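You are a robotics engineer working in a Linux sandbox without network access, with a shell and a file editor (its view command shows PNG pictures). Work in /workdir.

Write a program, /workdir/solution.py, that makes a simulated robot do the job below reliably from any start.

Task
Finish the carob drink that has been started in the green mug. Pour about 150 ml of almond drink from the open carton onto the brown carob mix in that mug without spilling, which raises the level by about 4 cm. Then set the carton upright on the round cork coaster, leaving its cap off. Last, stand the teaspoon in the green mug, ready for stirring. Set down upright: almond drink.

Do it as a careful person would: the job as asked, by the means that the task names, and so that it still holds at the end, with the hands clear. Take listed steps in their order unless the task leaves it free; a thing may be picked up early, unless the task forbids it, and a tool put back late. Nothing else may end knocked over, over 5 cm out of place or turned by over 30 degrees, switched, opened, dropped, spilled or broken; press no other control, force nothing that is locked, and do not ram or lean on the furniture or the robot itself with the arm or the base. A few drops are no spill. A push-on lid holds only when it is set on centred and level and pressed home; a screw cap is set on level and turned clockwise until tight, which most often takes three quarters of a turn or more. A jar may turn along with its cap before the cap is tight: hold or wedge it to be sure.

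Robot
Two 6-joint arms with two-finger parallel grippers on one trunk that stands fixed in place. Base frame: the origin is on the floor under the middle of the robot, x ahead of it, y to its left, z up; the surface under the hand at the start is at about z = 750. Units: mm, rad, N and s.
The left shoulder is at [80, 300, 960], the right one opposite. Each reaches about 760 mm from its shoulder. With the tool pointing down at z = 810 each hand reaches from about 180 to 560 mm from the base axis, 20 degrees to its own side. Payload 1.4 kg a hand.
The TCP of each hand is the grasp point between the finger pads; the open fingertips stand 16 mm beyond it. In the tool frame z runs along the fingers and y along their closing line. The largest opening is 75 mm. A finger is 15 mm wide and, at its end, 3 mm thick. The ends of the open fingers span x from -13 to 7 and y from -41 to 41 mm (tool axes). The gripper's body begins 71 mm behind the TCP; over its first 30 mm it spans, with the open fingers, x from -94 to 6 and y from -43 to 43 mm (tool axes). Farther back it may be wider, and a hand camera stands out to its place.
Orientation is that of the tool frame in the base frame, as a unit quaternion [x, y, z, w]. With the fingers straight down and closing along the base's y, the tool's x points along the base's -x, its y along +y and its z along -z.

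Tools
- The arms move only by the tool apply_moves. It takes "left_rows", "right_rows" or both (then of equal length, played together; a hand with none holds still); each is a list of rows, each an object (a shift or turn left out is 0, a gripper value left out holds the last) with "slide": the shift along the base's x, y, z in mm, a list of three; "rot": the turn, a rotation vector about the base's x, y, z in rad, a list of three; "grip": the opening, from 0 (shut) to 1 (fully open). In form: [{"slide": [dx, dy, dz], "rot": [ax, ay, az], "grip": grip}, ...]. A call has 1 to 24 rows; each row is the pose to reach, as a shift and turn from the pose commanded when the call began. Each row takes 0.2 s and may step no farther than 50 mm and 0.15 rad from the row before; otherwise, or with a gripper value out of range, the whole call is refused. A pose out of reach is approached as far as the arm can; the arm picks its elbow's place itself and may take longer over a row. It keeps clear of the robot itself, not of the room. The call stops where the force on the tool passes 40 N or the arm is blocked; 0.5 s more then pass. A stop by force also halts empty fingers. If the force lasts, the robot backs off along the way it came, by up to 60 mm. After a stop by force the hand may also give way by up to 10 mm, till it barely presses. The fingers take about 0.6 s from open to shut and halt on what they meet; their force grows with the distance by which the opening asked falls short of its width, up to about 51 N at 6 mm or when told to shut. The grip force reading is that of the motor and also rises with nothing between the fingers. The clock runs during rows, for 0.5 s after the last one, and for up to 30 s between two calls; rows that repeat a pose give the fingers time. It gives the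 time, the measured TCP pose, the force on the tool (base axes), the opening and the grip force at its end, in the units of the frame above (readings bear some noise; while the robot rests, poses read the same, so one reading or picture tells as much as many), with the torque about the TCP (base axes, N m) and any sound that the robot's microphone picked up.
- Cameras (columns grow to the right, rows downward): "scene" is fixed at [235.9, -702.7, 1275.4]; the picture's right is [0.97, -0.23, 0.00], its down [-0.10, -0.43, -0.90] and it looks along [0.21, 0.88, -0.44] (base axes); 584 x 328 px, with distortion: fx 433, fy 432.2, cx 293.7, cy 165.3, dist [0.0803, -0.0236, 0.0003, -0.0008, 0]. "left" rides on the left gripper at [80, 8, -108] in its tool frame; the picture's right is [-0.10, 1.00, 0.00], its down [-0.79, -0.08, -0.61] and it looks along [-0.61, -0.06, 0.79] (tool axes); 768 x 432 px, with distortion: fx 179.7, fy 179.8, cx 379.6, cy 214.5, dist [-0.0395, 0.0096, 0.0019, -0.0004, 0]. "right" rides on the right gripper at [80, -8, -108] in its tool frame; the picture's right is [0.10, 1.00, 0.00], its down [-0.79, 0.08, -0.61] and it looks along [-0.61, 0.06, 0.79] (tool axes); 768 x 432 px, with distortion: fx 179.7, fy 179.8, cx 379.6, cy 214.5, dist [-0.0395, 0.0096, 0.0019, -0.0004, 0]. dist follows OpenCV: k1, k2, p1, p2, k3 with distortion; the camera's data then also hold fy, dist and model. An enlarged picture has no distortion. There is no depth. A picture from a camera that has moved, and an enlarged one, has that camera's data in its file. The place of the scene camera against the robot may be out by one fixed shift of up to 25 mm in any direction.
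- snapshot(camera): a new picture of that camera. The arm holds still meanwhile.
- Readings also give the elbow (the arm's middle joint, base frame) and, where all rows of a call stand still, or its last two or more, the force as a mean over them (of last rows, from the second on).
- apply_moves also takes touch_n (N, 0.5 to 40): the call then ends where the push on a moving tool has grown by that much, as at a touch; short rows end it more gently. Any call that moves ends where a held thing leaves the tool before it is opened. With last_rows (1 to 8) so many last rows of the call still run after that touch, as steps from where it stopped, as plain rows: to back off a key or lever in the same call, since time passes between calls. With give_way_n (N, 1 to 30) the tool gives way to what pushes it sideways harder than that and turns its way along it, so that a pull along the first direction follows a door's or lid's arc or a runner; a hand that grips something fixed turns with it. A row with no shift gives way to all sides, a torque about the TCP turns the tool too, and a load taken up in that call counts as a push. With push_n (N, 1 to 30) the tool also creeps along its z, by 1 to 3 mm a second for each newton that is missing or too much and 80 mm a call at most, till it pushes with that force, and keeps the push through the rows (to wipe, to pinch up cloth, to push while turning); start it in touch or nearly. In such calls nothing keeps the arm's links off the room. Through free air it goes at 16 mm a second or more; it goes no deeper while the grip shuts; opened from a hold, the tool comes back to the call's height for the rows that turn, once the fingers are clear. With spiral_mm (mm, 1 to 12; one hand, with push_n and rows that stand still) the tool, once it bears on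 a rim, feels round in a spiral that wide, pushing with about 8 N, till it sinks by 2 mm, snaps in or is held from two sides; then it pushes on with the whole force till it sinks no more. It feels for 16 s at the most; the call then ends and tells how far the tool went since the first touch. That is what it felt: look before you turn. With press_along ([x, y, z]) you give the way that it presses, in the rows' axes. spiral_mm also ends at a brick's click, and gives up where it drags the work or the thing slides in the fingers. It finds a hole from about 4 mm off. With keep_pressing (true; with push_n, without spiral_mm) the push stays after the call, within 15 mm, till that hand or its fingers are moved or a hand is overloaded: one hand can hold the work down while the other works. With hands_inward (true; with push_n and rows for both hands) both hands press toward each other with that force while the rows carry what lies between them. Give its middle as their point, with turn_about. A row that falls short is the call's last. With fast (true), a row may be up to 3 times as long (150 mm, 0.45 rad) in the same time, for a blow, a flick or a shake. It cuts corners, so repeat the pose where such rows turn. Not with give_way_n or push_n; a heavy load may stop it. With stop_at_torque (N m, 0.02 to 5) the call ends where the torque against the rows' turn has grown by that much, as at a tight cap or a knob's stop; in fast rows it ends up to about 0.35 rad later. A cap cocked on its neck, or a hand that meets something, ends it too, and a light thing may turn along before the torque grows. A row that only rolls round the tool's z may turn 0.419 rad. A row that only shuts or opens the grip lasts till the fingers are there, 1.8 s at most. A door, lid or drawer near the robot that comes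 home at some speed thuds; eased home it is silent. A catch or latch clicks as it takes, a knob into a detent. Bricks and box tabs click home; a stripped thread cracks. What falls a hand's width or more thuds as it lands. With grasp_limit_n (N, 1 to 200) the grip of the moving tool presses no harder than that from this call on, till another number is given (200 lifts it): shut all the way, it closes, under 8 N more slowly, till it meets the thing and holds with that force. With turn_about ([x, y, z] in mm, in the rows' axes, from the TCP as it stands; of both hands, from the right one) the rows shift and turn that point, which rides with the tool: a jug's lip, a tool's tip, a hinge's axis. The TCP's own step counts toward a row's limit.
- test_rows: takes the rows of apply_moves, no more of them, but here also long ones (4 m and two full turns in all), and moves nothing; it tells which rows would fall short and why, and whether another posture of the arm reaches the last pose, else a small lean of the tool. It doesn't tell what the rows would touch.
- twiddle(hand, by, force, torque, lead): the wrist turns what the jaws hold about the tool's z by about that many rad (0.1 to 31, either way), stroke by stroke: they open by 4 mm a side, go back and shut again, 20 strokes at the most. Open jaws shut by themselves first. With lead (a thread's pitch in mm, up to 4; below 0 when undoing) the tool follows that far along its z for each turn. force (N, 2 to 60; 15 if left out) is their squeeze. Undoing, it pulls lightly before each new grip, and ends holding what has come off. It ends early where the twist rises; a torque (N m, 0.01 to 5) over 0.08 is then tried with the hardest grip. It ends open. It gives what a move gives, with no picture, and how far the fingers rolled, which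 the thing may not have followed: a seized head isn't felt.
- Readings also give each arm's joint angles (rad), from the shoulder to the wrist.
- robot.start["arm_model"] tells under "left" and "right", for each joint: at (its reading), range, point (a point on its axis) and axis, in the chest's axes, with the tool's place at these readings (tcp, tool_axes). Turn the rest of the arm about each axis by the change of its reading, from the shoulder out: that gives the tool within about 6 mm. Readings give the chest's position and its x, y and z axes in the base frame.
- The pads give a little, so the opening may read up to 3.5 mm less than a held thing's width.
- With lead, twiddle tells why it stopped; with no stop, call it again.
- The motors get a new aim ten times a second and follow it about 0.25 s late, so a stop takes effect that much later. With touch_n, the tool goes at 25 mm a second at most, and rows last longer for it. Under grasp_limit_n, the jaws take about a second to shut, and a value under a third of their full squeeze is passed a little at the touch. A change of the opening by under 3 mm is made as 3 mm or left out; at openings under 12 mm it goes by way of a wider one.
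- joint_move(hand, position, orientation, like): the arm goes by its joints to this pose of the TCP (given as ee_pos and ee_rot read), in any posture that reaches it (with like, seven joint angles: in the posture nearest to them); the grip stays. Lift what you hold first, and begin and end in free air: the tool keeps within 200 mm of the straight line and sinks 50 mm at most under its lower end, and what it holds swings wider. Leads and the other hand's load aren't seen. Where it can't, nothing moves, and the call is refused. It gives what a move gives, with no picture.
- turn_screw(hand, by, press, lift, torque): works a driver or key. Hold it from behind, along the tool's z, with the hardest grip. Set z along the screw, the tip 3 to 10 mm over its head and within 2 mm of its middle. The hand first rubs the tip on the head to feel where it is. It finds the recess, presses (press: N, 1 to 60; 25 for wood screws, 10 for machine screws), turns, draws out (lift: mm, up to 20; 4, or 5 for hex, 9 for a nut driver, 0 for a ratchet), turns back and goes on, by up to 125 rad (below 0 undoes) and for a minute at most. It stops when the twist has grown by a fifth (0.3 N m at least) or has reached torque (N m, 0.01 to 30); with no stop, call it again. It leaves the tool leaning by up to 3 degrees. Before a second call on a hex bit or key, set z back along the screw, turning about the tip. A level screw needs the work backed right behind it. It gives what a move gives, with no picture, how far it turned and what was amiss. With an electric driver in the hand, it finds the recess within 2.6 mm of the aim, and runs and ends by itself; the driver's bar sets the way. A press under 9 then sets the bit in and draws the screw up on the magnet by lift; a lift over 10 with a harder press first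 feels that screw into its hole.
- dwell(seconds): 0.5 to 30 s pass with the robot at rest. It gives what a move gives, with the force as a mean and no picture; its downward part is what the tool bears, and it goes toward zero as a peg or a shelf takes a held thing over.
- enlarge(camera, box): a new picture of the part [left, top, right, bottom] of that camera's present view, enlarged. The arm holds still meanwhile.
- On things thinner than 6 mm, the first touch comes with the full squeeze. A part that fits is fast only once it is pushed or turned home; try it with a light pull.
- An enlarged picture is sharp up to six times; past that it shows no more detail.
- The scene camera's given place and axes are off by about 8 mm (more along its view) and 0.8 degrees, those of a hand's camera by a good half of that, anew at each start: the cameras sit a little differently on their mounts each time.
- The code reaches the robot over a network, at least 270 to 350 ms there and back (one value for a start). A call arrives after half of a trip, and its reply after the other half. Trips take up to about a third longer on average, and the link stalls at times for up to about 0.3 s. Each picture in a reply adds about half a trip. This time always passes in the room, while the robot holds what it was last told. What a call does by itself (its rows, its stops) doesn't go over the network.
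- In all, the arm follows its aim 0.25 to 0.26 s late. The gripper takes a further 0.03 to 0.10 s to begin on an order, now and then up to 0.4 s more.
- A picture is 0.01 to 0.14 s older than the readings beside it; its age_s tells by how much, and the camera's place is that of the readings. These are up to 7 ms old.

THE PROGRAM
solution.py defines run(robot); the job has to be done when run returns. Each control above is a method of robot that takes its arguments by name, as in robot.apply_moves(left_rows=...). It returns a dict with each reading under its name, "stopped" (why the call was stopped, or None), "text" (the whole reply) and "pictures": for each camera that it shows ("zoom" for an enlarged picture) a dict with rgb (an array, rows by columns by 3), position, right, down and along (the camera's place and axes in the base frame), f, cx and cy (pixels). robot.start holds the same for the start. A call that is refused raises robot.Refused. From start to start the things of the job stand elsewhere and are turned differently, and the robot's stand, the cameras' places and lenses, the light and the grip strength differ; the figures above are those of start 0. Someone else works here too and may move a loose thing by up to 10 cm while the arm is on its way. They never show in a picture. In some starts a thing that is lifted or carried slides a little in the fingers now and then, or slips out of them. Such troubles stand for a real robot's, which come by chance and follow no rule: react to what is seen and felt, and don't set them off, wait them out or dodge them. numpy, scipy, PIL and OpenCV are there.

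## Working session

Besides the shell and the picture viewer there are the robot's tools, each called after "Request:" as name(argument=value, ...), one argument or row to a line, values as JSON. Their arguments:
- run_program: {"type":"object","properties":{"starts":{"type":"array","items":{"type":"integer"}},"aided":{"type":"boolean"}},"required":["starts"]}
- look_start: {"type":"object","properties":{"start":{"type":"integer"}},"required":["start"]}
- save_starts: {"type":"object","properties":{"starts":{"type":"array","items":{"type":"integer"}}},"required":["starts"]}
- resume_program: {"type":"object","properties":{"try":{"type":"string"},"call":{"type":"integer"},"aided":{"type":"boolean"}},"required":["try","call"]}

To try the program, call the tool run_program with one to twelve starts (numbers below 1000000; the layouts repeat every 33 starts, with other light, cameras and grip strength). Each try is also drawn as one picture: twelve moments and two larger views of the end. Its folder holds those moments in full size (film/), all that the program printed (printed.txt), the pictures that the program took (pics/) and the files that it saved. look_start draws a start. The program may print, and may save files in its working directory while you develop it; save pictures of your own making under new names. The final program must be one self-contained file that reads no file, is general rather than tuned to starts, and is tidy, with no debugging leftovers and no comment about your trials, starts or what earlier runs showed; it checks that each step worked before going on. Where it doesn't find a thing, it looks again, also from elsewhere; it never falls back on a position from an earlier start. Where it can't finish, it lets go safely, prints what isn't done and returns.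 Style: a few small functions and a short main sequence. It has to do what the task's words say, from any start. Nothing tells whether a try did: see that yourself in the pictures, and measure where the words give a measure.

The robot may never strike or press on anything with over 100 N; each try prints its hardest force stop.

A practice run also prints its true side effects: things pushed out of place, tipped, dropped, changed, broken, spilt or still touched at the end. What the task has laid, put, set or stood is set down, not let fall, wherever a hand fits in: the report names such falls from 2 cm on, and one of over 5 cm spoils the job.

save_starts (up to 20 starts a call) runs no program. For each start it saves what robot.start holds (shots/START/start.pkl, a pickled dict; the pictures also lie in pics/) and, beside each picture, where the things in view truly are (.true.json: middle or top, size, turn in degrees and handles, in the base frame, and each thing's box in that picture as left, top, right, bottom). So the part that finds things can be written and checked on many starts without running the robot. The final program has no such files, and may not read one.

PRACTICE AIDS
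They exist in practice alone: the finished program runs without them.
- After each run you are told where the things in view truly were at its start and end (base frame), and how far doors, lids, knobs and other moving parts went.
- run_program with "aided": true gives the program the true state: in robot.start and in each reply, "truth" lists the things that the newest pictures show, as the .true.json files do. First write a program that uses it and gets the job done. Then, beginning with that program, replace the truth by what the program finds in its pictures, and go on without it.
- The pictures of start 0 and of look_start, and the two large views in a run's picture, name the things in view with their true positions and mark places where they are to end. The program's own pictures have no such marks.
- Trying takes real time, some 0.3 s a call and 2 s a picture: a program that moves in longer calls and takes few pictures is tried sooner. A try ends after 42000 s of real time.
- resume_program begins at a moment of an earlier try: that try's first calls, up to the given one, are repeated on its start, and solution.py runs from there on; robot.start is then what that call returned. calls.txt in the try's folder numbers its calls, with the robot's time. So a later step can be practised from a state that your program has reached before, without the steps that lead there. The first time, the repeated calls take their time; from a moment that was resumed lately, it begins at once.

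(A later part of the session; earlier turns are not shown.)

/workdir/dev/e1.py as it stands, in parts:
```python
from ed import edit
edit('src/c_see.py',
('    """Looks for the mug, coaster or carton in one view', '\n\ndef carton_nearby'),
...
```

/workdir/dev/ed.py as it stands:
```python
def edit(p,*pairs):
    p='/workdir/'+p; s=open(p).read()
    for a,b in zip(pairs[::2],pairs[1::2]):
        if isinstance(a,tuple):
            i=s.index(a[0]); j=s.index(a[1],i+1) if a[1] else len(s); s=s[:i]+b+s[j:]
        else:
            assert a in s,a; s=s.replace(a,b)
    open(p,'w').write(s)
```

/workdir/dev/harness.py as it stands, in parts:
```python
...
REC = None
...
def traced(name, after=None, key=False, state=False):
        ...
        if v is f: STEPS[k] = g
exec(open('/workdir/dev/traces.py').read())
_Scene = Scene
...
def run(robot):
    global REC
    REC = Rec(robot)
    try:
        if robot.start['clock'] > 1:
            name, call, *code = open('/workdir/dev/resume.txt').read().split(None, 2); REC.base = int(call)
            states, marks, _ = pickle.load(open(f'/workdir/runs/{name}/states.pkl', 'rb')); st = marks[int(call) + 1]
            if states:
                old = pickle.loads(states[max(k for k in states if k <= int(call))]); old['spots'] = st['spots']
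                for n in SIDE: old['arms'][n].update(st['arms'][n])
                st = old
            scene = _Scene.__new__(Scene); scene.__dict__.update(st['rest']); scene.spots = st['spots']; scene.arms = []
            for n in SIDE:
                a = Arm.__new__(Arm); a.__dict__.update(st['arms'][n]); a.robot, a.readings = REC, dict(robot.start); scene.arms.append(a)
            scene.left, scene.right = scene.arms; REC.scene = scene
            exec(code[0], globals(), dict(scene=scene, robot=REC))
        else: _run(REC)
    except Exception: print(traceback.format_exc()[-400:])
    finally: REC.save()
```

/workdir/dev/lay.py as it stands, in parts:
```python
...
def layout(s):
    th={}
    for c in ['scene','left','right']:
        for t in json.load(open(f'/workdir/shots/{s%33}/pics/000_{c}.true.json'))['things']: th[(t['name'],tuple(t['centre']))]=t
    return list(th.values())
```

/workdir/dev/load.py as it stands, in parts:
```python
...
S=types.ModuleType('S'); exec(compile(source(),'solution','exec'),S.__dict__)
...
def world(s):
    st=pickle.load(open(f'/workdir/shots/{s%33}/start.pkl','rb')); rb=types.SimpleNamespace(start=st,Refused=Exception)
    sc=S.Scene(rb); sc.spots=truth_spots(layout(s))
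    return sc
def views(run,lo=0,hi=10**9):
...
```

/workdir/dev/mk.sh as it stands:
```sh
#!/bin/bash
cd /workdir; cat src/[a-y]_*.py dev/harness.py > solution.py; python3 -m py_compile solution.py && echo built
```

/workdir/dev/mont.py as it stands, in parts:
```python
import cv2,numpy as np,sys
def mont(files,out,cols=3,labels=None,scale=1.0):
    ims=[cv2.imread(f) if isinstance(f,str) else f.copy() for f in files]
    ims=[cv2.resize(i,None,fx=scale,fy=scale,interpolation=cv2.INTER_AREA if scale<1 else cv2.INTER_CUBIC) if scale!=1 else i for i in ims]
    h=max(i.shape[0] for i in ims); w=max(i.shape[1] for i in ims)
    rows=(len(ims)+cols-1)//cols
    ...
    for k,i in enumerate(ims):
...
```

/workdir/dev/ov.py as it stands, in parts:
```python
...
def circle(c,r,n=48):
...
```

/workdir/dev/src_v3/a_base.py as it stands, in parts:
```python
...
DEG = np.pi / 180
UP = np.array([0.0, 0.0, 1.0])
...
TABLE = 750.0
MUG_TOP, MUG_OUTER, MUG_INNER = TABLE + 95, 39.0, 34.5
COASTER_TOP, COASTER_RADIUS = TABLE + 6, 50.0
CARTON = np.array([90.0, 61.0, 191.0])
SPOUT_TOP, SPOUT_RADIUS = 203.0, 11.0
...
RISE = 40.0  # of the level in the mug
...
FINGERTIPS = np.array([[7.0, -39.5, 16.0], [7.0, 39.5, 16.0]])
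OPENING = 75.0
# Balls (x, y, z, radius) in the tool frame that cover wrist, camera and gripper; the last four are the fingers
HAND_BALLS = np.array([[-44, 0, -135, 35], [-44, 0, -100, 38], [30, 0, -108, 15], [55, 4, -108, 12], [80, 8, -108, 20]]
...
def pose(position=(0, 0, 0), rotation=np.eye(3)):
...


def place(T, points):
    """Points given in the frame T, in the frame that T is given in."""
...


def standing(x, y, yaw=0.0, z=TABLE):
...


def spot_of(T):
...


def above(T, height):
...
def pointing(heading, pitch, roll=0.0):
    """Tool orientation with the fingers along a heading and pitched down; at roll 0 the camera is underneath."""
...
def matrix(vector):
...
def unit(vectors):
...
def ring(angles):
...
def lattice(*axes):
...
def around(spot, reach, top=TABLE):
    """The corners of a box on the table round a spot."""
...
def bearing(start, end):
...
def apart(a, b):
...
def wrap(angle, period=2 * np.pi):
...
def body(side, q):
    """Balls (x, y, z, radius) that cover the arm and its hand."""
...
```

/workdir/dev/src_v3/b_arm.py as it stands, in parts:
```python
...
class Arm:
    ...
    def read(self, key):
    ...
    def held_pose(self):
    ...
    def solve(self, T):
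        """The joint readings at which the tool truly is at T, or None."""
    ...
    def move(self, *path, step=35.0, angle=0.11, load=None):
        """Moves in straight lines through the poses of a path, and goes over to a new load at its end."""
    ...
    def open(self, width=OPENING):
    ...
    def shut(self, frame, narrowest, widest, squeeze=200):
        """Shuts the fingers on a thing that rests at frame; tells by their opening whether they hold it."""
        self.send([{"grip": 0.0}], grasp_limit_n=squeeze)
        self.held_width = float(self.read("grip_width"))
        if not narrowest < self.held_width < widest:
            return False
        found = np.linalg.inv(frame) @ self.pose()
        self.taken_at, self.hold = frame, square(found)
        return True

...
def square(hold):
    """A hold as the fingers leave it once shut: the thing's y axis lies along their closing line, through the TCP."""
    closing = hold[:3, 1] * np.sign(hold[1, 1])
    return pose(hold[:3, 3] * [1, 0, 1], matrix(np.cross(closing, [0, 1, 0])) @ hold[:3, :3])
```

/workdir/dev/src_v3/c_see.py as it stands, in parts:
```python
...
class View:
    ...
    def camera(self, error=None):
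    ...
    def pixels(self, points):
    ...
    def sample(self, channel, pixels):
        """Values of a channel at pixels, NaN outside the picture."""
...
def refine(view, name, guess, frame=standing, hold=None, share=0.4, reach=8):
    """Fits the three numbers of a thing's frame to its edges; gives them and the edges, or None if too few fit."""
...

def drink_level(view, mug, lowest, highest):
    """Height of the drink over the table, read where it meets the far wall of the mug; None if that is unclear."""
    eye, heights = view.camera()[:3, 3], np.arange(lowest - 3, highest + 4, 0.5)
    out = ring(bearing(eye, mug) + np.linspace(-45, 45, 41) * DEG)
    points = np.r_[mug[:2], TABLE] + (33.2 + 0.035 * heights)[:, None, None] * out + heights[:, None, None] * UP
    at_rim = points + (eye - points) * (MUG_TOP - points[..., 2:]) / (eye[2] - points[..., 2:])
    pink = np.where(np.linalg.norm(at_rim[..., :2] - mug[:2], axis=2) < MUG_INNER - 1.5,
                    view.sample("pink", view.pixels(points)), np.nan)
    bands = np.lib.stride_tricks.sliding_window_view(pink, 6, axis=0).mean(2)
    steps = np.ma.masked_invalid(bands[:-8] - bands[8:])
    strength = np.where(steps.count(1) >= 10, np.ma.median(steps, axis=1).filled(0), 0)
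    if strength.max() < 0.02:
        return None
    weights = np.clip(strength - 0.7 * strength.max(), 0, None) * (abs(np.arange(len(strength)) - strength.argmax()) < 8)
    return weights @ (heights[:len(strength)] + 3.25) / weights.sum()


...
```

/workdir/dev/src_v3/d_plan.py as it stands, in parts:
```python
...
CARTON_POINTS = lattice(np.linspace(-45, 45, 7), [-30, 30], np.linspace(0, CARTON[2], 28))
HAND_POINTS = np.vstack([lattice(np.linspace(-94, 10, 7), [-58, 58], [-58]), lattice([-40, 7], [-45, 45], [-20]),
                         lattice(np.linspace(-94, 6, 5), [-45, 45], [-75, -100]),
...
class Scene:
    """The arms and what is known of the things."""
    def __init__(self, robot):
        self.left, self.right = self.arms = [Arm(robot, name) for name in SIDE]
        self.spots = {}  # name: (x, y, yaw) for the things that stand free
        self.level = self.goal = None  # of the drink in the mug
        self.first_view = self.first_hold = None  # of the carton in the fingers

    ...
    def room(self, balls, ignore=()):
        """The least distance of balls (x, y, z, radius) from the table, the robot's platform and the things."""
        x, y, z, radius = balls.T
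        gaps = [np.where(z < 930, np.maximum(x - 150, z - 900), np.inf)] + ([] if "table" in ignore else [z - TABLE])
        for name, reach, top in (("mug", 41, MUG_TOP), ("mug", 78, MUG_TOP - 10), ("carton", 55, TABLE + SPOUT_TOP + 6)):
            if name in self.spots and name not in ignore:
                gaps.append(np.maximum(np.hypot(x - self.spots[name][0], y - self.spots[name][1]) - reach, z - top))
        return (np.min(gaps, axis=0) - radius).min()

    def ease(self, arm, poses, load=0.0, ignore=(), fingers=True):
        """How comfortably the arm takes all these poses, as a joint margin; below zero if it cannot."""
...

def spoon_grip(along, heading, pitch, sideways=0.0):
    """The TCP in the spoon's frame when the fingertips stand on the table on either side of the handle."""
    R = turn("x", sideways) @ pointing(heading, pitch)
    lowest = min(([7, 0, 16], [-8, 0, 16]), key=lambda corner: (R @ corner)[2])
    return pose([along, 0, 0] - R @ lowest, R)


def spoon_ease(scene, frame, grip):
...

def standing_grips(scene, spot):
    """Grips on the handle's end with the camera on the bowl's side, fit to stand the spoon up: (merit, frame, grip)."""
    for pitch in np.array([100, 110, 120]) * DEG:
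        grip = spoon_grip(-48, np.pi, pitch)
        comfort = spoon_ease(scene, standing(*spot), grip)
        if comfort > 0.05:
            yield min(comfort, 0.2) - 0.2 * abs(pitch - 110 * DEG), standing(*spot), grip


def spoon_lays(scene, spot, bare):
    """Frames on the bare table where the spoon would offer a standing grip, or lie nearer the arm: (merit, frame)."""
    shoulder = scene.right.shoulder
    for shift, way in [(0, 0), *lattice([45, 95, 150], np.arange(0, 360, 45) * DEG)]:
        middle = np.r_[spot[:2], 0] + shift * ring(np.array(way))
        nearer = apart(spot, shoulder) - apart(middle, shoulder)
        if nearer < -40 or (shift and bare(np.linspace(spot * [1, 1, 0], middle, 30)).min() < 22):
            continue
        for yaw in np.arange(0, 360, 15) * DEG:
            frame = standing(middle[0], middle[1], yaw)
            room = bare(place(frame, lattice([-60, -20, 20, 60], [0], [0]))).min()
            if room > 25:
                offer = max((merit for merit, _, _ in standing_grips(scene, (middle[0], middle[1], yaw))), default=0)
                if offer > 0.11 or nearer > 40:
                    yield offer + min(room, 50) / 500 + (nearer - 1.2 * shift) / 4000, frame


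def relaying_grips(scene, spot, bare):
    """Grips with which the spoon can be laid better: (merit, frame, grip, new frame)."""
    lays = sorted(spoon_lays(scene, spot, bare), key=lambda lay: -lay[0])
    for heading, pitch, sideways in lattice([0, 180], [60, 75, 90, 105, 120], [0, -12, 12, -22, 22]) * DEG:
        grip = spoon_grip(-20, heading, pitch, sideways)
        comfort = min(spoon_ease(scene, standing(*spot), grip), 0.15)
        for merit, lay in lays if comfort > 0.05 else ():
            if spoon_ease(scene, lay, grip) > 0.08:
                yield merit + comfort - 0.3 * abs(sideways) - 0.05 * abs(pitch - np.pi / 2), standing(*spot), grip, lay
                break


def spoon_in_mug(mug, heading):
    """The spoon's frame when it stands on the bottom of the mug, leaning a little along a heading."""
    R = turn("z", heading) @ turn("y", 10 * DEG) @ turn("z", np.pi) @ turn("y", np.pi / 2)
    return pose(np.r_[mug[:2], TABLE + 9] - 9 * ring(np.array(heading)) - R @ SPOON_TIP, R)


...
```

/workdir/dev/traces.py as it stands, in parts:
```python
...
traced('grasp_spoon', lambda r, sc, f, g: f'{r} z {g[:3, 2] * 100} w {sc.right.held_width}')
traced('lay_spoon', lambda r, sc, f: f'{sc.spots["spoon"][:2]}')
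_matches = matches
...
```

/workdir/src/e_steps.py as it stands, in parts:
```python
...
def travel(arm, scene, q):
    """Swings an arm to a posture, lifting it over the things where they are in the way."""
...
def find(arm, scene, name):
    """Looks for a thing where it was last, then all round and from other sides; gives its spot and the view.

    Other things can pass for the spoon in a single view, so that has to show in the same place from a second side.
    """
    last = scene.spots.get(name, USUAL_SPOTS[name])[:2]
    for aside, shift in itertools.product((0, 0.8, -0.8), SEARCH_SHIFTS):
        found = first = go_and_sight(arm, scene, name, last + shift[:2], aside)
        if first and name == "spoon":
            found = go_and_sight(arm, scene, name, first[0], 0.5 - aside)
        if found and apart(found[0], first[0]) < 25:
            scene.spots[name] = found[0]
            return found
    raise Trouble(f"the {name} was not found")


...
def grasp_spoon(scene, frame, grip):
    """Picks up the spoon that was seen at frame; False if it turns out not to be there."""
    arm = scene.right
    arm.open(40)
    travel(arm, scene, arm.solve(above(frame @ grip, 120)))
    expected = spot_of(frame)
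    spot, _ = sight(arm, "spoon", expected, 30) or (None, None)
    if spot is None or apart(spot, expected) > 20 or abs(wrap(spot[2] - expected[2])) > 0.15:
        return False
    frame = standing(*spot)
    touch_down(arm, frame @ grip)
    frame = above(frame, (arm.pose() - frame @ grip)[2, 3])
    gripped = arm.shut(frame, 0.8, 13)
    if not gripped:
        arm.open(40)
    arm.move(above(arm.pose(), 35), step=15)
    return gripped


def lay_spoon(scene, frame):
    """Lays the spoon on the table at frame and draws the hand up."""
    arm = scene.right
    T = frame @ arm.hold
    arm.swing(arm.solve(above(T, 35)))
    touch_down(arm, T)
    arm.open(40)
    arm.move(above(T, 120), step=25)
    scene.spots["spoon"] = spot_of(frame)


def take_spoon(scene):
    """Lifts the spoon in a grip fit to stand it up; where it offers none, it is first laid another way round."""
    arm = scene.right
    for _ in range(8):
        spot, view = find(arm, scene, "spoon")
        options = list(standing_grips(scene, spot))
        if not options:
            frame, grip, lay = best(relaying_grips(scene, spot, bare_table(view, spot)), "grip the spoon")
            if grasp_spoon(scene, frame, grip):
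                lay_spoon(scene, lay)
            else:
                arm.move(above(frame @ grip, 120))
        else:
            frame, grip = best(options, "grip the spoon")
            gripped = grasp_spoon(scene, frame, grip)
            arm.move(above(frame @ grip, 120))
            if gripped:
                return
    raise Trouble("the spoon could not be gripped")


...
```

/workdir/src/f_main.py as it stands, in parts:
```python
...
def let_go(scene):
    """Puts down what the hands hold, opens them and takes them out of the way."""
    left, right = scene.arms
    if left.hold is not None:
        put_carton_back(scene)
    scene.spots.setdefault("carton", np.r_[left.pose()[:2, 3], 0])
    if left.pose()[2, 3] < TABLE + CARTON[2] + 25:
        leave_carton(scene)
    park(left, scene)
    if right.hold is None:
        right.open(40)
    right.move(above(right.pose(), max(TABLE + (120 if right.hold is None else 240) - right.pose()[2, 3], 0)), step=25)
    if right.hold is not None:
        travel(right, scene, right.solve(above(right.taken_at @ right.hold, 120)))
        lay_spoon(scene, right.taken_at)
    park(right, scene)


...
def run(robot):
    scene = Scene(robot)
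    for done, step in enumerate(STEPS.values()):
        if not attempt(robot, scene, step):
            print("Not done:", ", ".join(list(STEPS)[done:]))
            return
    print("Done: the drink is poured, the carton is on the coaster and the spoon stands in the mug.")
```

View /workdir/dev/m.png

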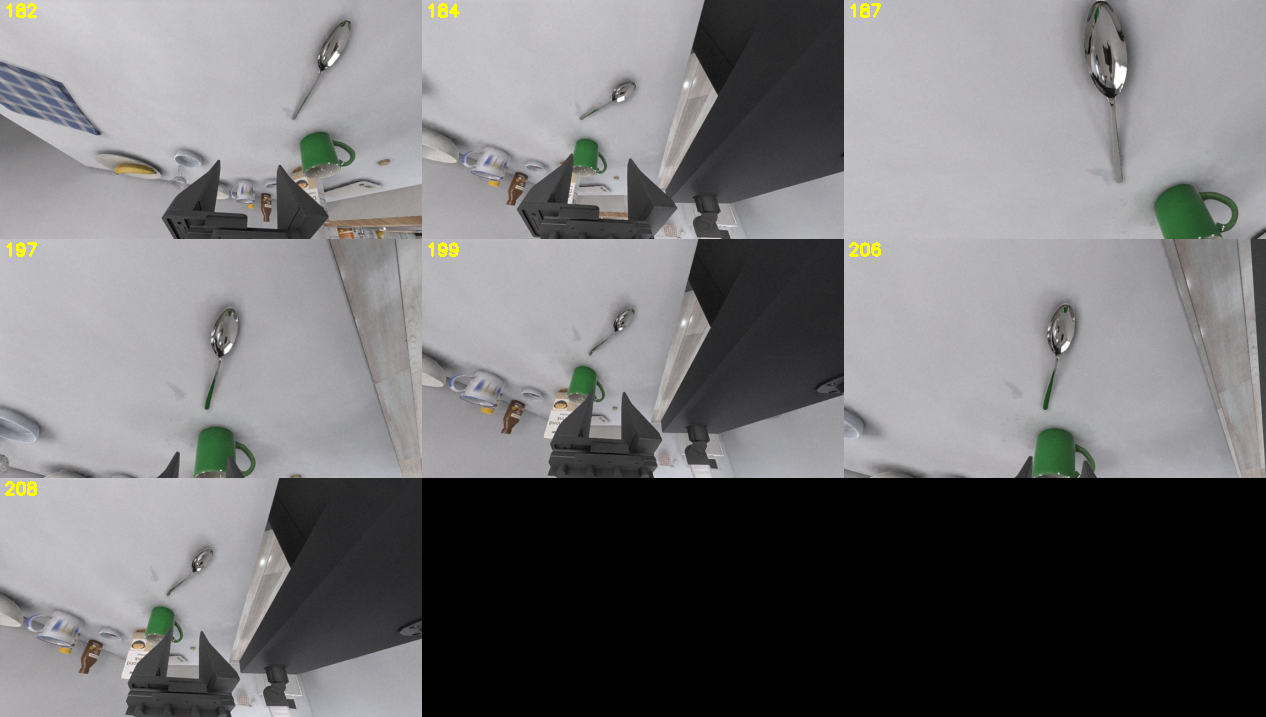

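```bash
cd /workdir/dev; cat lay.py | head -20; cat > t_sp.py <<'E'
from load import *
import sys,collections
from multiprocessing import Pool
rad=np.radians
def one(s):
    rng=np.random.default_rng(s); out=[]
    sc=world(s); sc.spots['carton']=sc.spots['coaster'].copy(); base=sc.spots.pop('spoon')
    for k in range(14):
        spot=base.copy()
        if k: spot=base+np.r_[rng.uniform(20,100)*S.ring(np.array(rng.uniform(0,7)))[:2],rng.uniform(-0.5,0.5)]
        pts=S.place(S.standing(*spot),S.lattice(np.linspace(-70,70,8),[0],[0]))
        if min(S.apart(p,sc.spots['mug']) for p in pts)<55 or min(S.apart(p,sc.spots['coaster']) for p in pts)<65 or pts[:,0].min()<255: continue
        if list(S.standing_grips(sc,spot)): out.append((s,k,spot,'direct')); continue
        ok=set()
        for al,h,p,sw in S.lattice([-20,8],[0,180],[48,60,75,90,105,120,135],[0,-12,12,-22,22]):
            if S.spoon_ease(sc,S.standing(*spot),S.spoon_grip(al,*rad([h,p,sw])))>0.05: ok.add((al,h,p,sw))
        out.append((s,k,spot,ok))
    return out
if __name__=='__main__':
    R=[r for o in Pool(4).map(one,range(33)) for r in o]
    pickle.dump(R,open('t_sp.pkl','wb'))
    print(len(R),sum(r[3]=='direct' for r in R))
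    R=[r for r in R if r[3]!='direct']
    sets={'now':lambda al,h,p,sw:al==-20 and 60<=p<=120,'now no side':lambda al,h,p,sw:al==-20 and 60<=p<=120 and sw==0,'48':lambda al,h,p,sw:al==-20 and p<=120 and sw==0,'48+135':lambda al,h,p,sw:al==-20 and sw==0,'48+135+along':lambda al,h,p,sw:sw==0,'..+12':lambda al,h,p,sw:abs(sw)<13,'all':lambda *a:True}
    for n,f in sets.items():
        bad=[r for r in R if not any(f(*o) for o in r[3])]
        print(n,len(bad),'unmoved:',[r[0] for r in bad if r[1]==0])
    for r in bad: print(r[0],r[1],np.round(r[2][:2]),np.round(np.degrees(r[2][2])),np.round(world(r[0]).spots['mug'][:2]))
E
nproc; time python3 t_sp.py
```

```text
import json,numpy as np
def layout(s):
    th={}
    for c in ['scene','left','right']:
        for t in json.load(open(f'/workdir/shots/{s%33}/pics/000_{c}.true.json'))['things']: th[(t['name'],tuple(t['centre']))]=t
    return list(th.values())
2
384 97
now 24 unmoved: []
now no side 68 unmoved: [10, 15, 30, 32]
48 51 unmoved: [15, 32]
48+135 51 unmoved: [15, 32]
48+135+along 45 unmoved: [15, 32]
..+12 21 unmoved: []
all 12 unmoved: []
0 1 [360. -14.] -49.0 [409.  72.]
3 10 [ 681. -198.] 89.0 [455. -33.]
13 4 [ 483. -141.] -119.0 [439. -75.]
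13 13 [ 475. -169.] -161.0 [439. -75.]
14 10 [555. -93.] -171.0 [572.   7.]
15 3 [434. -47.] -166.0 [482.  38.]
15 10 [481. -32.] -147.0 [482.  38.]
15 12 [460. -74.] -183.0 [482.  38.]
15 13 [498. -58.] -190.0 [482.  38.]
17 1 [ 656. -144.] -42.0 [498.   6.]
24 6 [493. -32.] 95.0 [585. -39.]
29 10 [ 492. -130.] 20.0 [436. -46.]
real	0m15.516s
user	0m29.326s
sys	0m0.216s
```

```bash
cd /workdir/dev; python3 - <<'E'
s=open('t_sp.py').read()
s=s.replace("S.lattice([-20,8],[0,180],[48,60,75,90,105,120,135],[0,-12,12,-22,22])","S.lattice([-20,8,48,-52],[0,180],[48,60,75,90,105,120],[0,-10,10])")
a=s.index("    sets={"); b=s.index("    for n,f in")
s=s[:a]+"""    sets={'48':lambda al,h,p,sw:al==-20 and sw==0,'bowl':lambda al,h,p,sw:al in(-20,48) and sw==0 and p>50,'bowl 48':lambda al,h,p,sw:al in(-20,48) and sw==0,'bowl end 48':lambda al,h,p,sw:al in(-20,48,-52) and sw==0,'bowl 48 10':lambda al,h,p,sw:al in(-20,48),'all':lambda *a:True}\n"""+s[b:]
open('t_sp.py','w').write(s)
E
python3 t_sp.py; grep -h "grasp_spoon" ../runs/0[2-3]*/trace.txt | cut -c1-80 | sort -k4 | awk '{$1="";print}' | head -60; grep -l "lay_spoon" ../runs/0[2-3]*/trace.txt
```

```text
384 97
48 51 unmoved: [15, 32]
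bowl 46 unmoved: [10, 15, 32]
bowl 48 36 unmoved: [32]
bowl end 48 29 unmoved: []
bowl 48 10 22 unmoved: []
all 16 unmoved: []
3 3 [ 627. -163.] 90.0 [455. -33.]
3 10 [ 681. -198.] 89.0 [455. -33.]
3 11 [ 641. -185.] 86.0 [455. -33.]
3 13 [ 621. -254.] 90.0 [455. -33.]
13 4 [ 483. -141.] -119.0 [439. -75.]
13 13 [ 475. -169.] -161.0 [439. -75.]
14 10 [555. -93.] -171.0 [572.   7.]
15 10 [481. -32.] -147.0 [482.  38.]
15 13 [498. -58.] -190.0 [482.  38.]
17 1 [ 656. -144.] -42.0 [498.   6.]
24 6 [493. -32.] 95.0 [585. -39.]
29 10 [ 492. -130.] 20.0 [436. -46.]
32 5 [ 648. -223.] 116.0 [ 466. -115.]
32 7 [ 579. -207.] 127.0 [ 466. -115.]
32 8 [ 672. -224.] 119.0 [ 466. -115.]
32 9 [ 657. -193.] 102.0 [ 466. -115.]
 grasp_spoon False z [ 0. 0. -100.] w 0.0
 grasp_spoon True z [ 0. 0. -100.] w 5.9
 grasp_spoon True z [ 0. 0. -100.] w 6.0
 grasp_spoon True z [ 0. 0. -100.] w 6.0
 grasp_spoon True z [ 26. 0. -97.] w 5.7
 grasp_spoon False z [ 34. -0. -94.] w 0.0
 grasp_spoon False z [ 34. -0. -94.] w 0.0
 grasp_spoon False z [ 34. -0. -94.] w 0.0
 grasp_spoon True z [ 34. -0. -94.] w 6.9
 grasp_spoon True z [ 34. -0. -94.] w 7.0
 grasp_spoon True z [ 34. -0. -94.] w 7.0
 grasp_spoon True z [ 34. -0. -94.] w 7.0
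 grasp_spoon True z [ 34. -0. -94.] w 7.0
 grasp_spoon True z [ 34. -0. -94.] w 7.2
 grasp_spoon True z [ 34. -0. -94.] w 7.2
 grasp_spoon True z [ 34. -0. -94.] w 7.2
 grasp_spoon True z [ 34. -0. -94.] w 7.2
 grasp_spoon True z [ 34. -0. -94.] w 8.1
 grasp_spoon True z [ 50. 0. -87.] w 5.7
 grasp_spoon True z [ 50. 0. -87.] w 6.5
 grasp_spoon True z [ 50. 0. -87.] w 7.2
../runs/027_start59/trace.txt
../runs/027_start67/trace.txt
../runs/031_start50/trace.txt
../runs/031_start62/trace.txt
../runs/031_start67/trace.txt
```

```bash
cd /workdir/dev; python3 - <<'E'
s=open('t_sp.py').read()
s=s.replace("S.lattice([-20,8,48,-52],[0,180],[48,60,75,90,105,120],[0,-10,10])","S.lattice([-20,8,-48],[0,180],[48,60,75,90,105,120],[0,-15,15,-30,30,-45,45])")
s=s.replace("S.spoon_grip(al,*rad([h,p,sw]))","S.spoon_grip(al,*rad([h+sw,p]))")
a=s.index("    sets={"); b=s.index("    for n,f in")
s=s[:a]+"""    sets={'15':lambda al,h,p,sw:al==-20 and abs(sw)<16 and p>50,'30':lambda al,h,p,sw:al==-20 and abs(sw)<31 and p>50,'45':lambda al,h,p,sw:al==-20 and p>50,'30 p48':lambda al,h,p,sw:al==-20 and abs(sw)<31,'45 p48':lambda al,h,p,sw:al==-20,'all':lambda *a:True}\n"""+s[b:]
open('t_sp.py','w').write(s)
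E
python3 t_sp.py
```

```text
384 97
15 52 unmoved: [10, 15, 30, 32]
30 43 unmoved: [15, 30, 32]
45 32 unmoved: [15]
30 p48 30 unmoved: [15, 32]
45 p48 19 unmoved: [15]
all 12 unmoved: []
0 1 [360. -14.] -49.0 [409.  72.]
3 10 [ 681. -198.] 89.0 [455. -33.]
13 4 [ 483. -141.] -119.0 [439. -75.]
13 13 [ 475. -169.] -161.0 [439. -75.]
14 10 [555. -93.] -171.0 [572.   7.]
15 3 [434. -47.] -166.0 [482.  38.]
15 10 [481. -32.] -147.0 [482.  38.]
15 12 [460. -74.] -183.0 [482.  38.]
15 13 [498. -58.] -190.0 [482.  38.]
24 6 [493. -32.] 95.0 [585. -39.]
29 10 [ 492. -130.] 20.0 [436. -46.]
32 9 [ 657. -193.] 102.0 [ 466. -115.]
```

```bash
cd /workdir/dev; python3 - <<'E'
from load import *
for s in range(33):
    d={t['name']:t for t in layout(s)}; w=world(s); m=w.spots['mug']; sp=w.spots['spoon']
    ends=S.place(S.standing(*sp),[[-70,0,0],[-20,0,0],[70,0,0]])
    if S.apart(ends[1],m)<185: print(s,'mug',np.round(m[:2]),'handle',d['mug']['yaw'],'spoon',sp[:2],round(np.degrees(sp[2])),'end/grip/tip dist',[round(S.apart(e,m)) for e in ends],'dir',round(np.degrees(S.bearing(m,ends[1]))))
print([t for t in layout(15) if t['name']=='mug'])
E
python3 - <<'E'
s=open('/workdir/dev/t_sp.py').read()
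s=s.replace("def one(s):","""def room(self,balls,ignore=()):
    x,y,z,radius=balls.T; T=S.TABLE
    gaps=[np.where(z<930,np.maximum(x-150,z-900),np.inf)]+([] if 'table' in ignore else [z-T])
    m=self.spots['mug']; c=self.spots['carton']
    for p,reach,top in ((m,41,S.MUG_TOP),(m+56*S.ring(np.array(self.h)),22,S.MUG_TOP-10),(c,55,T+209)):
        gaps.append(np.maximum(np.hypot(x-p[0],y-p[1])-reach,z-top))
    return (np.min(gaps,axis=0)-radius).min()
S.Scene.room=room
def one(s):""").replace("base=sc.spots.pop('spoon')","base=sc.spots.pop('spoon'); sc.h=rad([t for t in layout(s) if t['name']=='mug'][0]['yaw'])")
open('/workdir/dev/t_sp2.py','w').write(s)
E
python3 t_sp2.py
```

```text
0 mug [409.  72.] handle 162.0 spoon [382. -81.] -23 end/grip/tip dist [155, 152, 185] dir -107
5 mug [398.  -7.] handle 71.0 spoon [ 316. -190.] -131 end/grip/tip dist [135, 181, 268] dir -112
7 mug [396.  76.] handle 78.0 spoon [504. -77.] -123 end/grip/tip dist [174, 181, 223] dir -49
10 mug [472. -49.] handle 115.0 spoon [ 430. -168.] 30 end/grip/tip dist [185, 142, 86] dir -115
13 mug [439. -75.] handle 71.0 spoon [ 524. -231.] -137 end/grip/tip dist [174, 173, 206] dir -55
14 mug [572.   7.] handle -145.0 spoon [ 515. -173.] -144 end/grip/tip dist [138, 173, 248] dir -104
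15 mug [482.  38.] handle 97.0 spoon [492. -98.] -164 end/grip/tip dist [140, 133, 165] dir -77
24 mug [585. -39.] handle 3.0 spoon [428. -51.] 105 end/grip/tip dist [160, 155, 183] dir -168
29 mug [436. -46.] handle -126.0 spoon [ 495. -199.] 33 end/grip/tip dist [191, 169, 165] dir -76
30 mug [438.  39.] handle 135.0 spoon [344. -85.] -161 end/grip/tip dist [105, 139, 217] dir -123
32 mug [ 466. -115.] handle 86.0 spoon [ 580. -230.] 121 end/grip/tip dist [230, 181, 95] dir -47
[{'name': 'mug', 'centre': [480.0, 56.0, 797.0], 'size': [116.0, 78.0, 95.0], 'yaw': 97.0, 'tilt': 0, 'foot_top_z': [750.0, 845.0], 'handles': [[473.0, 109.0, 805.0]], 'box': [548, 194, 674, 272]}]
384 105
15 28 unmoved: []
30 21 unmoved: []
45 18 unmoved: []
30 p48 9 unmoved: []
45 p48 4 unmoved: []
all 2 unmoved: []
3 10 [ 681. -198.] 89.0 [455. -33.]
14 10 [555. -93.] -171.0 [572.   7.]
```

```bash
cd /workdir/dev; python3 - <<'E'
from load import *
import cv2
from mont import mont
ims=[]
for run in ('031_start57','031_start67','031_start50','031_start62'):
    V,P=views(run,0,400)
    for i,v in V.items():
        if i<30 or 'mug' not in v.p.truth or 'mug' not in v.p.spots: continue
        m=v.p.spots['mug']; a=np.radians(v.p.truth['mug']['yaw']); eye=v.camera()[:3,3]
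        side=abs(np.sin(S.bearing(m,eye)-a))
        r,h=np.meshgrid(np.arange(20,90,0.25),np.arange(100,0,-0.25))
        px=v.pixels(np.r_[m[:2],750]+r[...,None]*S.ring(np.array(a))+h[...,None]*S.UP)
        g=v.sample('green',px)
        if side>0.93 and not np.isnan(g).any() and g.mean()>0.2:
            im=cv2.remap(v.lens['rgb'][...,::-1].copy(),*np.moveaxis(px.astype(np.float32),2,0),cv2.INTER_LINEAR)
            for rr,hh in ((52,79),(63,74),(70,62),(70,48),(63,36),(52,30)): cv2.circle(im,(int((rr-20)*4),int((100-hh)*4)),3,(0,0,255),-1)
            ims.append(im)
print(len(ims)); mont(ims[::max(len(ims)//8,1)][:8],'m.png',8,None,0.55)
E
```

```text
36
```

View /workdir/dev/m.png

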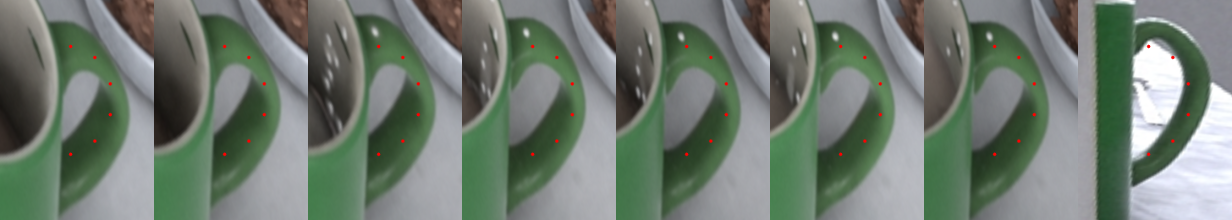

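```bash
cd /workdir/dev; python3 - <<'E'
from ed import edit
edit('src/a_base.py',
'''COASTER_TOP, COASTER_RADIUS''','''MUG_REACH = 79.0  # of the handle from the mug's axis
MUG_HANDLE = np.array([[58, 86], [66, 80], [72, 70], [74, 59], [71, 46], [63, 35]], float)  # radius and height along it
COASTER_TOP, COASTER_RADIUS''')
edit('src/c_see.py',
'''def drink_level(view''','''def handle_offset(view, mug):
    """From the mug's axis to the middle of its handle; zero if that does not show beside the mug's body."""
    out, foot = ring(np.arange(0, 360, 5) * DEG), np.r_[mug[:2], TABLE]
    loops, eye = out[:, None] * MUG_HANDLE[:, :1] + MUG_HANDLE[:, 1:] * UP, view.camera()[:3, 3] - foot
    sights = np.array([loops + (eye - loops) * (z - loops[..., 2:]) / (eye[2] - loops[..., 2:]) for z in range(0, 100, 19)])
    beside = np.linalg.norm(sights[..., :2], axis=-1).min(0) > MUG_OUTER + 4
    green = np.mean(beside * (view.sample("green", view.pixels(foot + loops)) > 0.4), axis=1)
    return 55 * unit(out[green == green.max()].mean(0)[:2]) if green.max() > 0.6 else np.zeros(2)


def drink_level(view''')
E
python3 - <<'E'
from load import *
errs=[];none=0;tot=0
for run in sorted(glob.glob('/workdir/runs/03[01]*')+glob.glob('/workdir/runs/02[789]*')):
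    try: V,P=views(run.split('/')[-1],0,400)
    except Exception as e: continue
    o=[]
    for i,v in V.items():
        if 'mug' not in v.p.truth or 'mug' not in v.p.spots: continue
        m=v.p.spots['mug']; a=np.radians(v.p.truth['mug']['yaw']); eye=v.camera()[:3,3]
        el=np.degrees(np.arctan2(eye[2]-845,S.apart(eye,m)))
        if el<38 or np.isnan(v.sample('green',v.pixels(S.around(m,60,845)))).any() or not S.refine(v,'mug',m): continue
        if o and np.linalg.norm(eye-o[-1][3])<20: continue
        h=S.handle_offset(v,m); rel=round(np.degrees(S.wrap(a-S.bearing(m,eye))))
        o.append((i,rel,round(np.degrees(S.wrap(np.arctan2(h[1],h[0])-a))) if h.any() else None,eye))
    print(run[-11:],[x[1:3] for x in o])
E
```

```text
/027_start4 [(17, 2)]
027_start57 [(-137, 2), (110, -3), (-137, 2), (-145, 2), (-121, 4), (-95, 2), (-116, None), (-95, 0), (-127, 4), (-137, 2), (-145, 2), (-121, 2), (-95, None), (-116, None), (-95, 0), (-127, 4), (-138, 2), (-145, 0), (-121, 0), (-95, 2), (-116, None), (-95, 0), (-126, 4), (-138, 2), (-145, 2), (-121, 4), (-96, 2), (-116, None), (-95, 2)]
027_start59 [(37, -2), (-75, 2)]
027_start67 [(34, -2), (159, None), (155, None), (151, None), (33, -2)]
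031_start50 [(105, -3), (-15, -3), (117, None)]
031_start57 [(-137, None), (110, -3), (99, -6), (-129, 2), (-146, None)]
031_start62 [(103, -2), (-24, 1), (118, None), (-23, None), (39, -4)]
031_start67 [(28, 1), (126, -2)]
```

```bash
cd /workdir/dev; sed -i 's/if green.max() > 0.6 else np.zeros(2)/if green.max() >= 0.5 else np.zeros(2)/' ../src/c_see.py; python3 - <<'E'
from load import *
from mont import mont
import cv2
ims=[]
for run in sorted(glob.glob('/workdir/runs/03[01]*')+glob.glob('/workdir/runs/02[789]*')):
    try: V,P=views(run.split('/')[-1],0,400)
    except Exception as e: continue
    o=[]
    for i,v in V.items():
        if 'mug' not in v.p.truth or 'mug' not in v.p.spots: continue
        m=v.p.spots['mug']; a=np.radians(v.p.truth['mug']['yaw']); eye=v.camera()[:3,3]
        el=np.degrees(np.arctan2(eye[2]-845,S.apart(eye,m)))
        if el<38 or np.isnan(v.sample('green',v.pixels(S.around(m,60,845)))).any() or not S.refine(v,'mug',m): continue
        if any(np.linalg.norm(eye-x[3])<20 for x in o): continue
        h=S.handle_offset(v,m); rel=round(np.degrees(S.wrap(a-S.bearing(m,eye))))
        o.append((i,rel,round(np.degrees(S.wrap(np.arctan2(h[1],h[0])-a))) if h.any() else None,eye))
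        if not h.any():
            c=v.pixels(np.r_[m[:2],820]).astype(int); im=cv2.copyMakeBorder(v.lens['rgb'][...,::-1],150,150,150,150,0); ims.append(im[c[1]:c[1]+300,c[0]:c[0]+300].copy())
    print(run[-11:],[x[1:3] for x in o])
mont(ims[:8],'m.png',8,None,0.55)
E
```

```text
/027_start4 [(17, 2)]
027_start57 [(-137, 2), (110, -3), (-137, 2), (-145, 2), (-121, 4), (-95, 2), (-116, -6), (-95, 0), (-127, 4)]
027_start59 [(37, -2), (-75, 2)]
027_start67 [(34, -2), (159, 1), (155, None), (151, 3)]
031_start50 [(105, -3), (-15, -3), (117, -1)]
031_start57 [(-137, 2), (110, -3), (99, -6), (-129, 2), (-146, 2)]
031_start62 [(103, -2), (-24, 1), (118, -2), (-23, 1), (39, -4)]
031_start67 [(28, 1), (126, -2)]
```

View /workdir/dev/m.png

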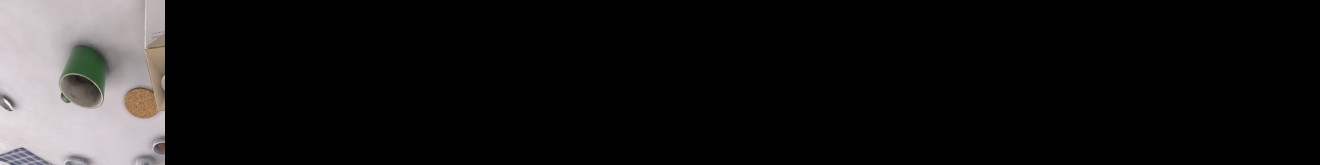

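```bash
cd /workdir/dev; python3 - <<'E'
from ed import edit
edit('src/b_arm.py',
'''        found = np.linalg.inv(frame) @ self.pose()
        self.taken_at, self.hold = frame, square(found)
''','''        self.hold = square(np.linalg.inv(frame) @ self.pose())
        self.taken_at = standing(*spot_of(self.held_pose()), frame[2, 3])
''',
'''    closing = hold[:3, 1] * np.sign(hold[1, 1])
    return pose(hold[:3, 3] * [1, 0, 1], matrix(np.cross(closing, [0, 1, 0])) @ hold[:3, :3])
''','''    squaring, _ = Rotation.align_vectors([0, 1, 0], hold[:3, 1] * np.sign(hold[1, 1]))
    return pose(hold[:3, 3] * [1, 0, 1], squaring.as_matrix() @ hold[:3, :3])
''')
edit('src/d_plan.py',
'''        self.level = self.goal''','''        self.handle = np.zeros(2)  # from the mug's axis to its handle; zero while that may be anywhere round it
        self.level = self.goal''',
('''        for name, reach, top in (("mug", 41''','''        return (np.min(gaps'''),
'''        for name, offset, reach, top in (("mug", 0, MUG_OUTER + 2, MUG_TOP), ("carton", 0, 55, TABLE + SPOUT_TOP + 6),
                                         ("mug", self.handle, MUG_REACH - np.hypot(*self.handle), MUG_TOP - 5)):
            if name in self.spots and name not in ignore:
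                gaps.append(np.maximum(apart((x, y), self.spots[name][:2] + offset) - reach, z - top))
''',
('def spoon_grip(along','def standing_grips'),
'''def spoon_grip(along, heading, pitch):
    """The TCP in the spoon's frame when the fingertips stand on the table on either side of the handle."""
    R = pointing(heading, pitch)
    lowest = min(([7, 0, 16], [-8, 0, 16]), key=lambda corner: (R @ corner)[2])
    return pose([along, 0, 0] - R @ lowest, R)


def over_spoon(T):
    """Where the hand waits over a grip T on the spoon; with flat fingers it keeps back, so as to see all of the spoon."""
    return pose(120 * UP - 110 * (T[2, 0] < 0) * T[:3, 2] * [1, 1, 0]) @ T


def spoon_ease(scene, frame, grip):
    T = frame @ grip
    return scene.ease(scene.right, [above(T, -8), above(T, 60), over_spoon(T)], ignore=["table"])


''',
'''room = bare(place(frame, lattice([-60, -20, 20, 60], [0], [0]))).min()''','''room = bare(place(frame, SPOON_POINTS)).min()''',
'''HAND_POINTS = ''','''SPOON_POINTS = lattice([-60, -20, 20, 60], [0], [0])
HAND_POINTS = ''',
('def relaying_grips','def spoon_in_mug'),
'''def relaying_grips(scene, spot, bare):
    """Grips with which the spoon can be laid better: (merit, frame, grip, new frame).

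    Fingers that come askew turn the spoon as they shut, for which it needs room.
    """
    frame, lays = standing(*spot), sorted(spoon_lays(scene, spot, bare), key=lambda lay: -lay[0])
    for heading, pitch, askew in lattice([0, 180], [48, 60, 75, 90, 105, 120], [0, -15, 15, -30, 30, -42, 42]) * DEG:
        grip = spoon_grip(-20, heading + askew, pitch)
        comfort, hold = min(spoon_ease(scene, frame, grip), 0.15), square(grip)
        room = bare(place(frame @ grip @ np.linalg.inv(hold), SPOON_POINTS)).min()
        for merit, lay in lays if comfort > 0.05 and (room > 15 or not askew) else ():
            if spoon_ease(scene, lay, hold) > 0.08:
                yield merit + comfort - 0.2 * abs(askew) - 0.1 * abs(pitch - np.pi / 2), frame, grip, lay
                break


''')
edit('src/a_base.py',
'''OPENING = 75.0
''','''OPENING, SPOON_OPENING = 75.0, 46.0
''')
edit('src/e_steps.py',
'''            scene.spots[name] = found[0]
''','''            scene.spots[name] = found[0]
            if name == "mug":
                scene.handle = handle_offset(found[1], found[0])
''',
'arm.open(40)','arm.open(SPOON_OPENING)',
'''travel(arm, scene, arm.solve(above(frame @ grip, 120)))''','''travel(arm, scene, arm.solve(over_spoon(frame @ grip)))''',
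'''    arm.move(above(T, 120), step=25)''','''    arm.move(over_spoon(T), step=25)''',
'''arm.move(above(frame @ grip, 120))''','''arm.move(over_spoon(frame @ grip))''',
'''    arm = scene.right
    for _ in range(8):
        spot, view = find(arm, scene, "spoon")''','''    arm = scene.right
    find(arm, scene, "mug")
    for _ in range(8):
        spot, view = find(arm, scene, "spoon")''')
edit('src/f_main.py','right.open(40)','right.open(SPOON_OPENING)',
'right.solve(above(right.taken_at @ right.hold, 120))','right.solve(over_spoon(right.taken_at @ right.hold))',
'''    print("Done: the drink is poured, the carton is on the coaster and the spoon stands in the mug.")''',
'''    print(f"Done: the level has risen by {scene.level - scene.goal + RISE:.0f} mm, the carton is on the coaster "
          "and the spoon stands in the mug.")''')
edit('dev/harness.py',
'''        if robot.start['clock'] > 1:
''','''        if robot.start['clock'] > 1 and open('/workdir/dev/resume.txt').read().startswith('-'):
            _, call, code = open('/workdir/dev/resume.txt').read().split(None, 2); REC.base = int(call)
            exec(code, globals(), dict(scene=Scene(REC), robot=REC))
        elif robot.start['clock'] > 1:
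''')
edit('dev/traces.py',"traced('lay_spoon'","traced('handle_offset', lambda r, *a: np.degrees(np.arctan2(r[1], r[0])).round() if r.any() else None)\ntraced('lay_spoon'")
E
python3 - <<'E'
from load import *
np.set_printoptions(precision=2,suppress=True)
g=S.spoon_grip(-20,np.pi+0.6,1.0); print(g,S.square(g),S.spoon_grip(-20,np.pi,1.0),sep='\n')
E
echo '- 51 survey(scene); attempt(robot, scene, pour_drink, 1)' > resume.txt; sh mk.sh
```

```text
[[  0.69   0.56  -0.45 -17.73]
 [  0.48  -0.83  -0.31   1.56]
 [ -0.54   0.    -0.84  17.25]
 [  0.     0.     0.     1.  ]]
[[  0.84   0.    -0.54 -17.73]
 [  0.    -1.    -0.     0.  ]
 [ -0.54   0.    -0.84  17.25]
 [  0.     0.     0.     1.  ]]
[[  0.84  -0.    -0.54 -17.25]
 [ -0.    -1.     0.    -0.  ]
 [ -0.54   0.    -0.84  17.25]
 [  0.     0.     0.     1.  ]]
built
```

Request:
resume_program(
  try="033_start107",
  call=51,
  aided=true,
)

```text
start 107: the program ran to its end; ended at 119 s after 0 calls; force stops 0; side effects: none; picture: runs/034_start107/film.png
truly, at the start (base frame, mm): almond drink carton middle [363.0, 113.0, 851.0], turned 120.0 degrees; mug middle [526.0, 4.0, 797.0], turned 93.0 degrees; coaster middle [526.0, 279.0, 753.0], turned 5.0 degrees; teaspoon middle [359.0, -100.0, 757.0], turned 44.0 degrees; lid middle [350.0, 320.0, 755.0], turned -90.0 degrees; kitchen scale tare button middle [472.0, 441.0, 769.0], slid to -0.0 (shut 0.0, open 2.0); lid middle [675.0, 275.0, 849.0], turned -75.0 degrees; kitchen scale middle [555.0, 500.0, 759.0], turned -87.0 degrees; carob jar middle [675.0, 275.0, 801.0], turned -75.0 degrees; small dish middle [675.0, -345.0, 763.0], turned -90.0 degrees; napkin middle [561.0, -576.0, 752.0], its own corners [[489.0,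 -491.0, 751.0], [486.0, -503.0, 752.0], [494.0, -500.0, 753.0], [496.0, -499.0, 755.0]], 27% lying open; small dish middle [715.0, 40.0, 763.0], turned -90.0 degrees
truly, at the end (base frame, mm): almond drink carton middle [558.0, 134.0, 851.0], turned 151.0 degrees; mug middle [526.0, 4.0, 797.0], turned 93.0 degrees; coaster middle [526.0, 279.0, 753.0], turned 5.0 degrees; teaspoon middle [359.0, -100.0, 757.0], turned 44.0 degrees; lid middle [350.0, 320.0, 755.0], turned -90.0 degrees; kitchen scale tare button middle [472.0, 441.0, 769.0], slid to -0.0 (shut 0.0, open 2.0)
truly, parts that move: kitchen scale tare button slides from 0 (shut) to 2 (open) mm: -0 at the start, -0 to -0 on the way, -0 at the end; syrup bottle flip lid turns from 0 (shut) to 150 (open) degrees: -0 at the start, -0 to -0 on the way, -0 at the end
cene.__init__(s, robot); REC.scene = s
    ~~~~~~~~~~~~~~~^^^^^^^^^^
  File "solution.py", line 779, in __init__
    self.left, self.right = self.arms = [Arm(robot, name) for name in SIDE]
                                         ~~~^^^^^^^^^^^^^
  File "solution.py", line 210, in __init__
    self.lens = robot.start["pictures"][name]
                ~~~~~~~~~~~~~~~~~~~~~~~^^^^^^
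KeyError: 'left'
```

Request:
save_starts(
  starts=[107,129],
)

```text
shots/107: start.pkl, pics/000_scene.true.json, pics/000_right.true.json, pics/000_left.true.json
shots/129: start.pkl, pics/000_scene.true.json, pics/000_right.true.json, pics/000_left.true.json
```

```bash
cd /workdir/dev; python3 - <<'E'
from ed import edit
edit('dev/harness.py',
'''            _, call, code = open('/workdir/dev/resume.txt').read().split(None, 2); REC.base = int(call)
            exec(code, globals(), dict(scene=Scene(REC), robot=REC))
''','''            number, call, code = open('/workdir/dev/resume.txt').read().split(None, 2); REC.base = int(call)
            REC.start = pickle.load(open(f'/workdir/shots/{number[1:]}/start.pkl', 'rb')); scene = Scene(REC)
            for a in scene.arms: a.readings = dict(robot.start)
            exec(code, globals(), dict(scene=scene, robot=REC))
''')
E
echo '-107 51 survey(scene); attempt(robot, scene, pour_drink, 1)' > resume.txt; sh mk.sh
```

```text
built
```

Request:
resume_program(
  try="033_start107",
  call=51,
  aided=true,
)

```text
start 107: the program ran to its end; ended at 216 s after 45 calls; force stops 0; side effects: none; picture: runs/036_start107/film.png
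truly, at the start (base frame, mm): almond drink carton middle [363.0, 113.0, 851.0], turned 120.0 degrees; mug middle [526.0, 4.0, 797.0], turned 93.0 degrees; coaster middle [526.0, 279.0, 753.0], turned 5.0 degrees; teaspoon middle [359.0, -100.0, 757.0], turned 44.0 degrees; lid middle [350.0, 320.0, 755.0], turned -90.0 degrees; kitchen scale tare button middle [472.0, 441.0, 769.0], slid to -0.0 (shut 0.0, open 2.0); lid middle [675.0, 275.0, 849.0], turned -75.0 degrees; kitchen scale middle [555.0, 500.0, 759.0], turned -87.0 degrees; carob jar middle [675.0, 275.0, 801.0], turned -75.0 degrees; small dish middle [675.0, -345.0, 763.0], turned -90.0 degrees; napkin middle [561.0, -576.0, 752.0], its own corners [[489.0, -491.0, 751.0], [486.0, -503.0, 752.0], [494.0, -500.0, 753.0], [496.0, -499.0, 755.0]], 27% lying open; small dish middle [715.0, 40.0, 763.0], turned -90.0 degrees
truly, at the end (base frame, mm): almond drink carton middle [548.0, 137.0, 851.0], turned 151.0 degrees; mug middle [526.0, 4.0, 797.0], turned 93.0 degrees; coaster middle [526.0, 279.0, 753.0], turned 5.0 degrees; teaspoon middle [359.0, -100.0, 757.0], turned 44.0 degrees; lid middle [350.0, 320.0, 755.0], turned -90.0 degrees; kitchen scale tare button middle [472.0, 441.0, 769.0], slid to -0.0 (shut 0.0, open 2.0)
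truly, parts that move: kitchen scale tare button slides from 0 (shut) to 2 (open) mm: -0 at the start, -0 to -0 on the way, -0 at the end; syrup bottle flip lid turns from 0 (shut) to 150 (open) degrees: -0 at the start, -0 to -0 on the way, -0 at the end
pour_drink: the left arm was stopped: stopped in row 6 (left hand): the arm was blocked; the commanded pose is now the measured one
```

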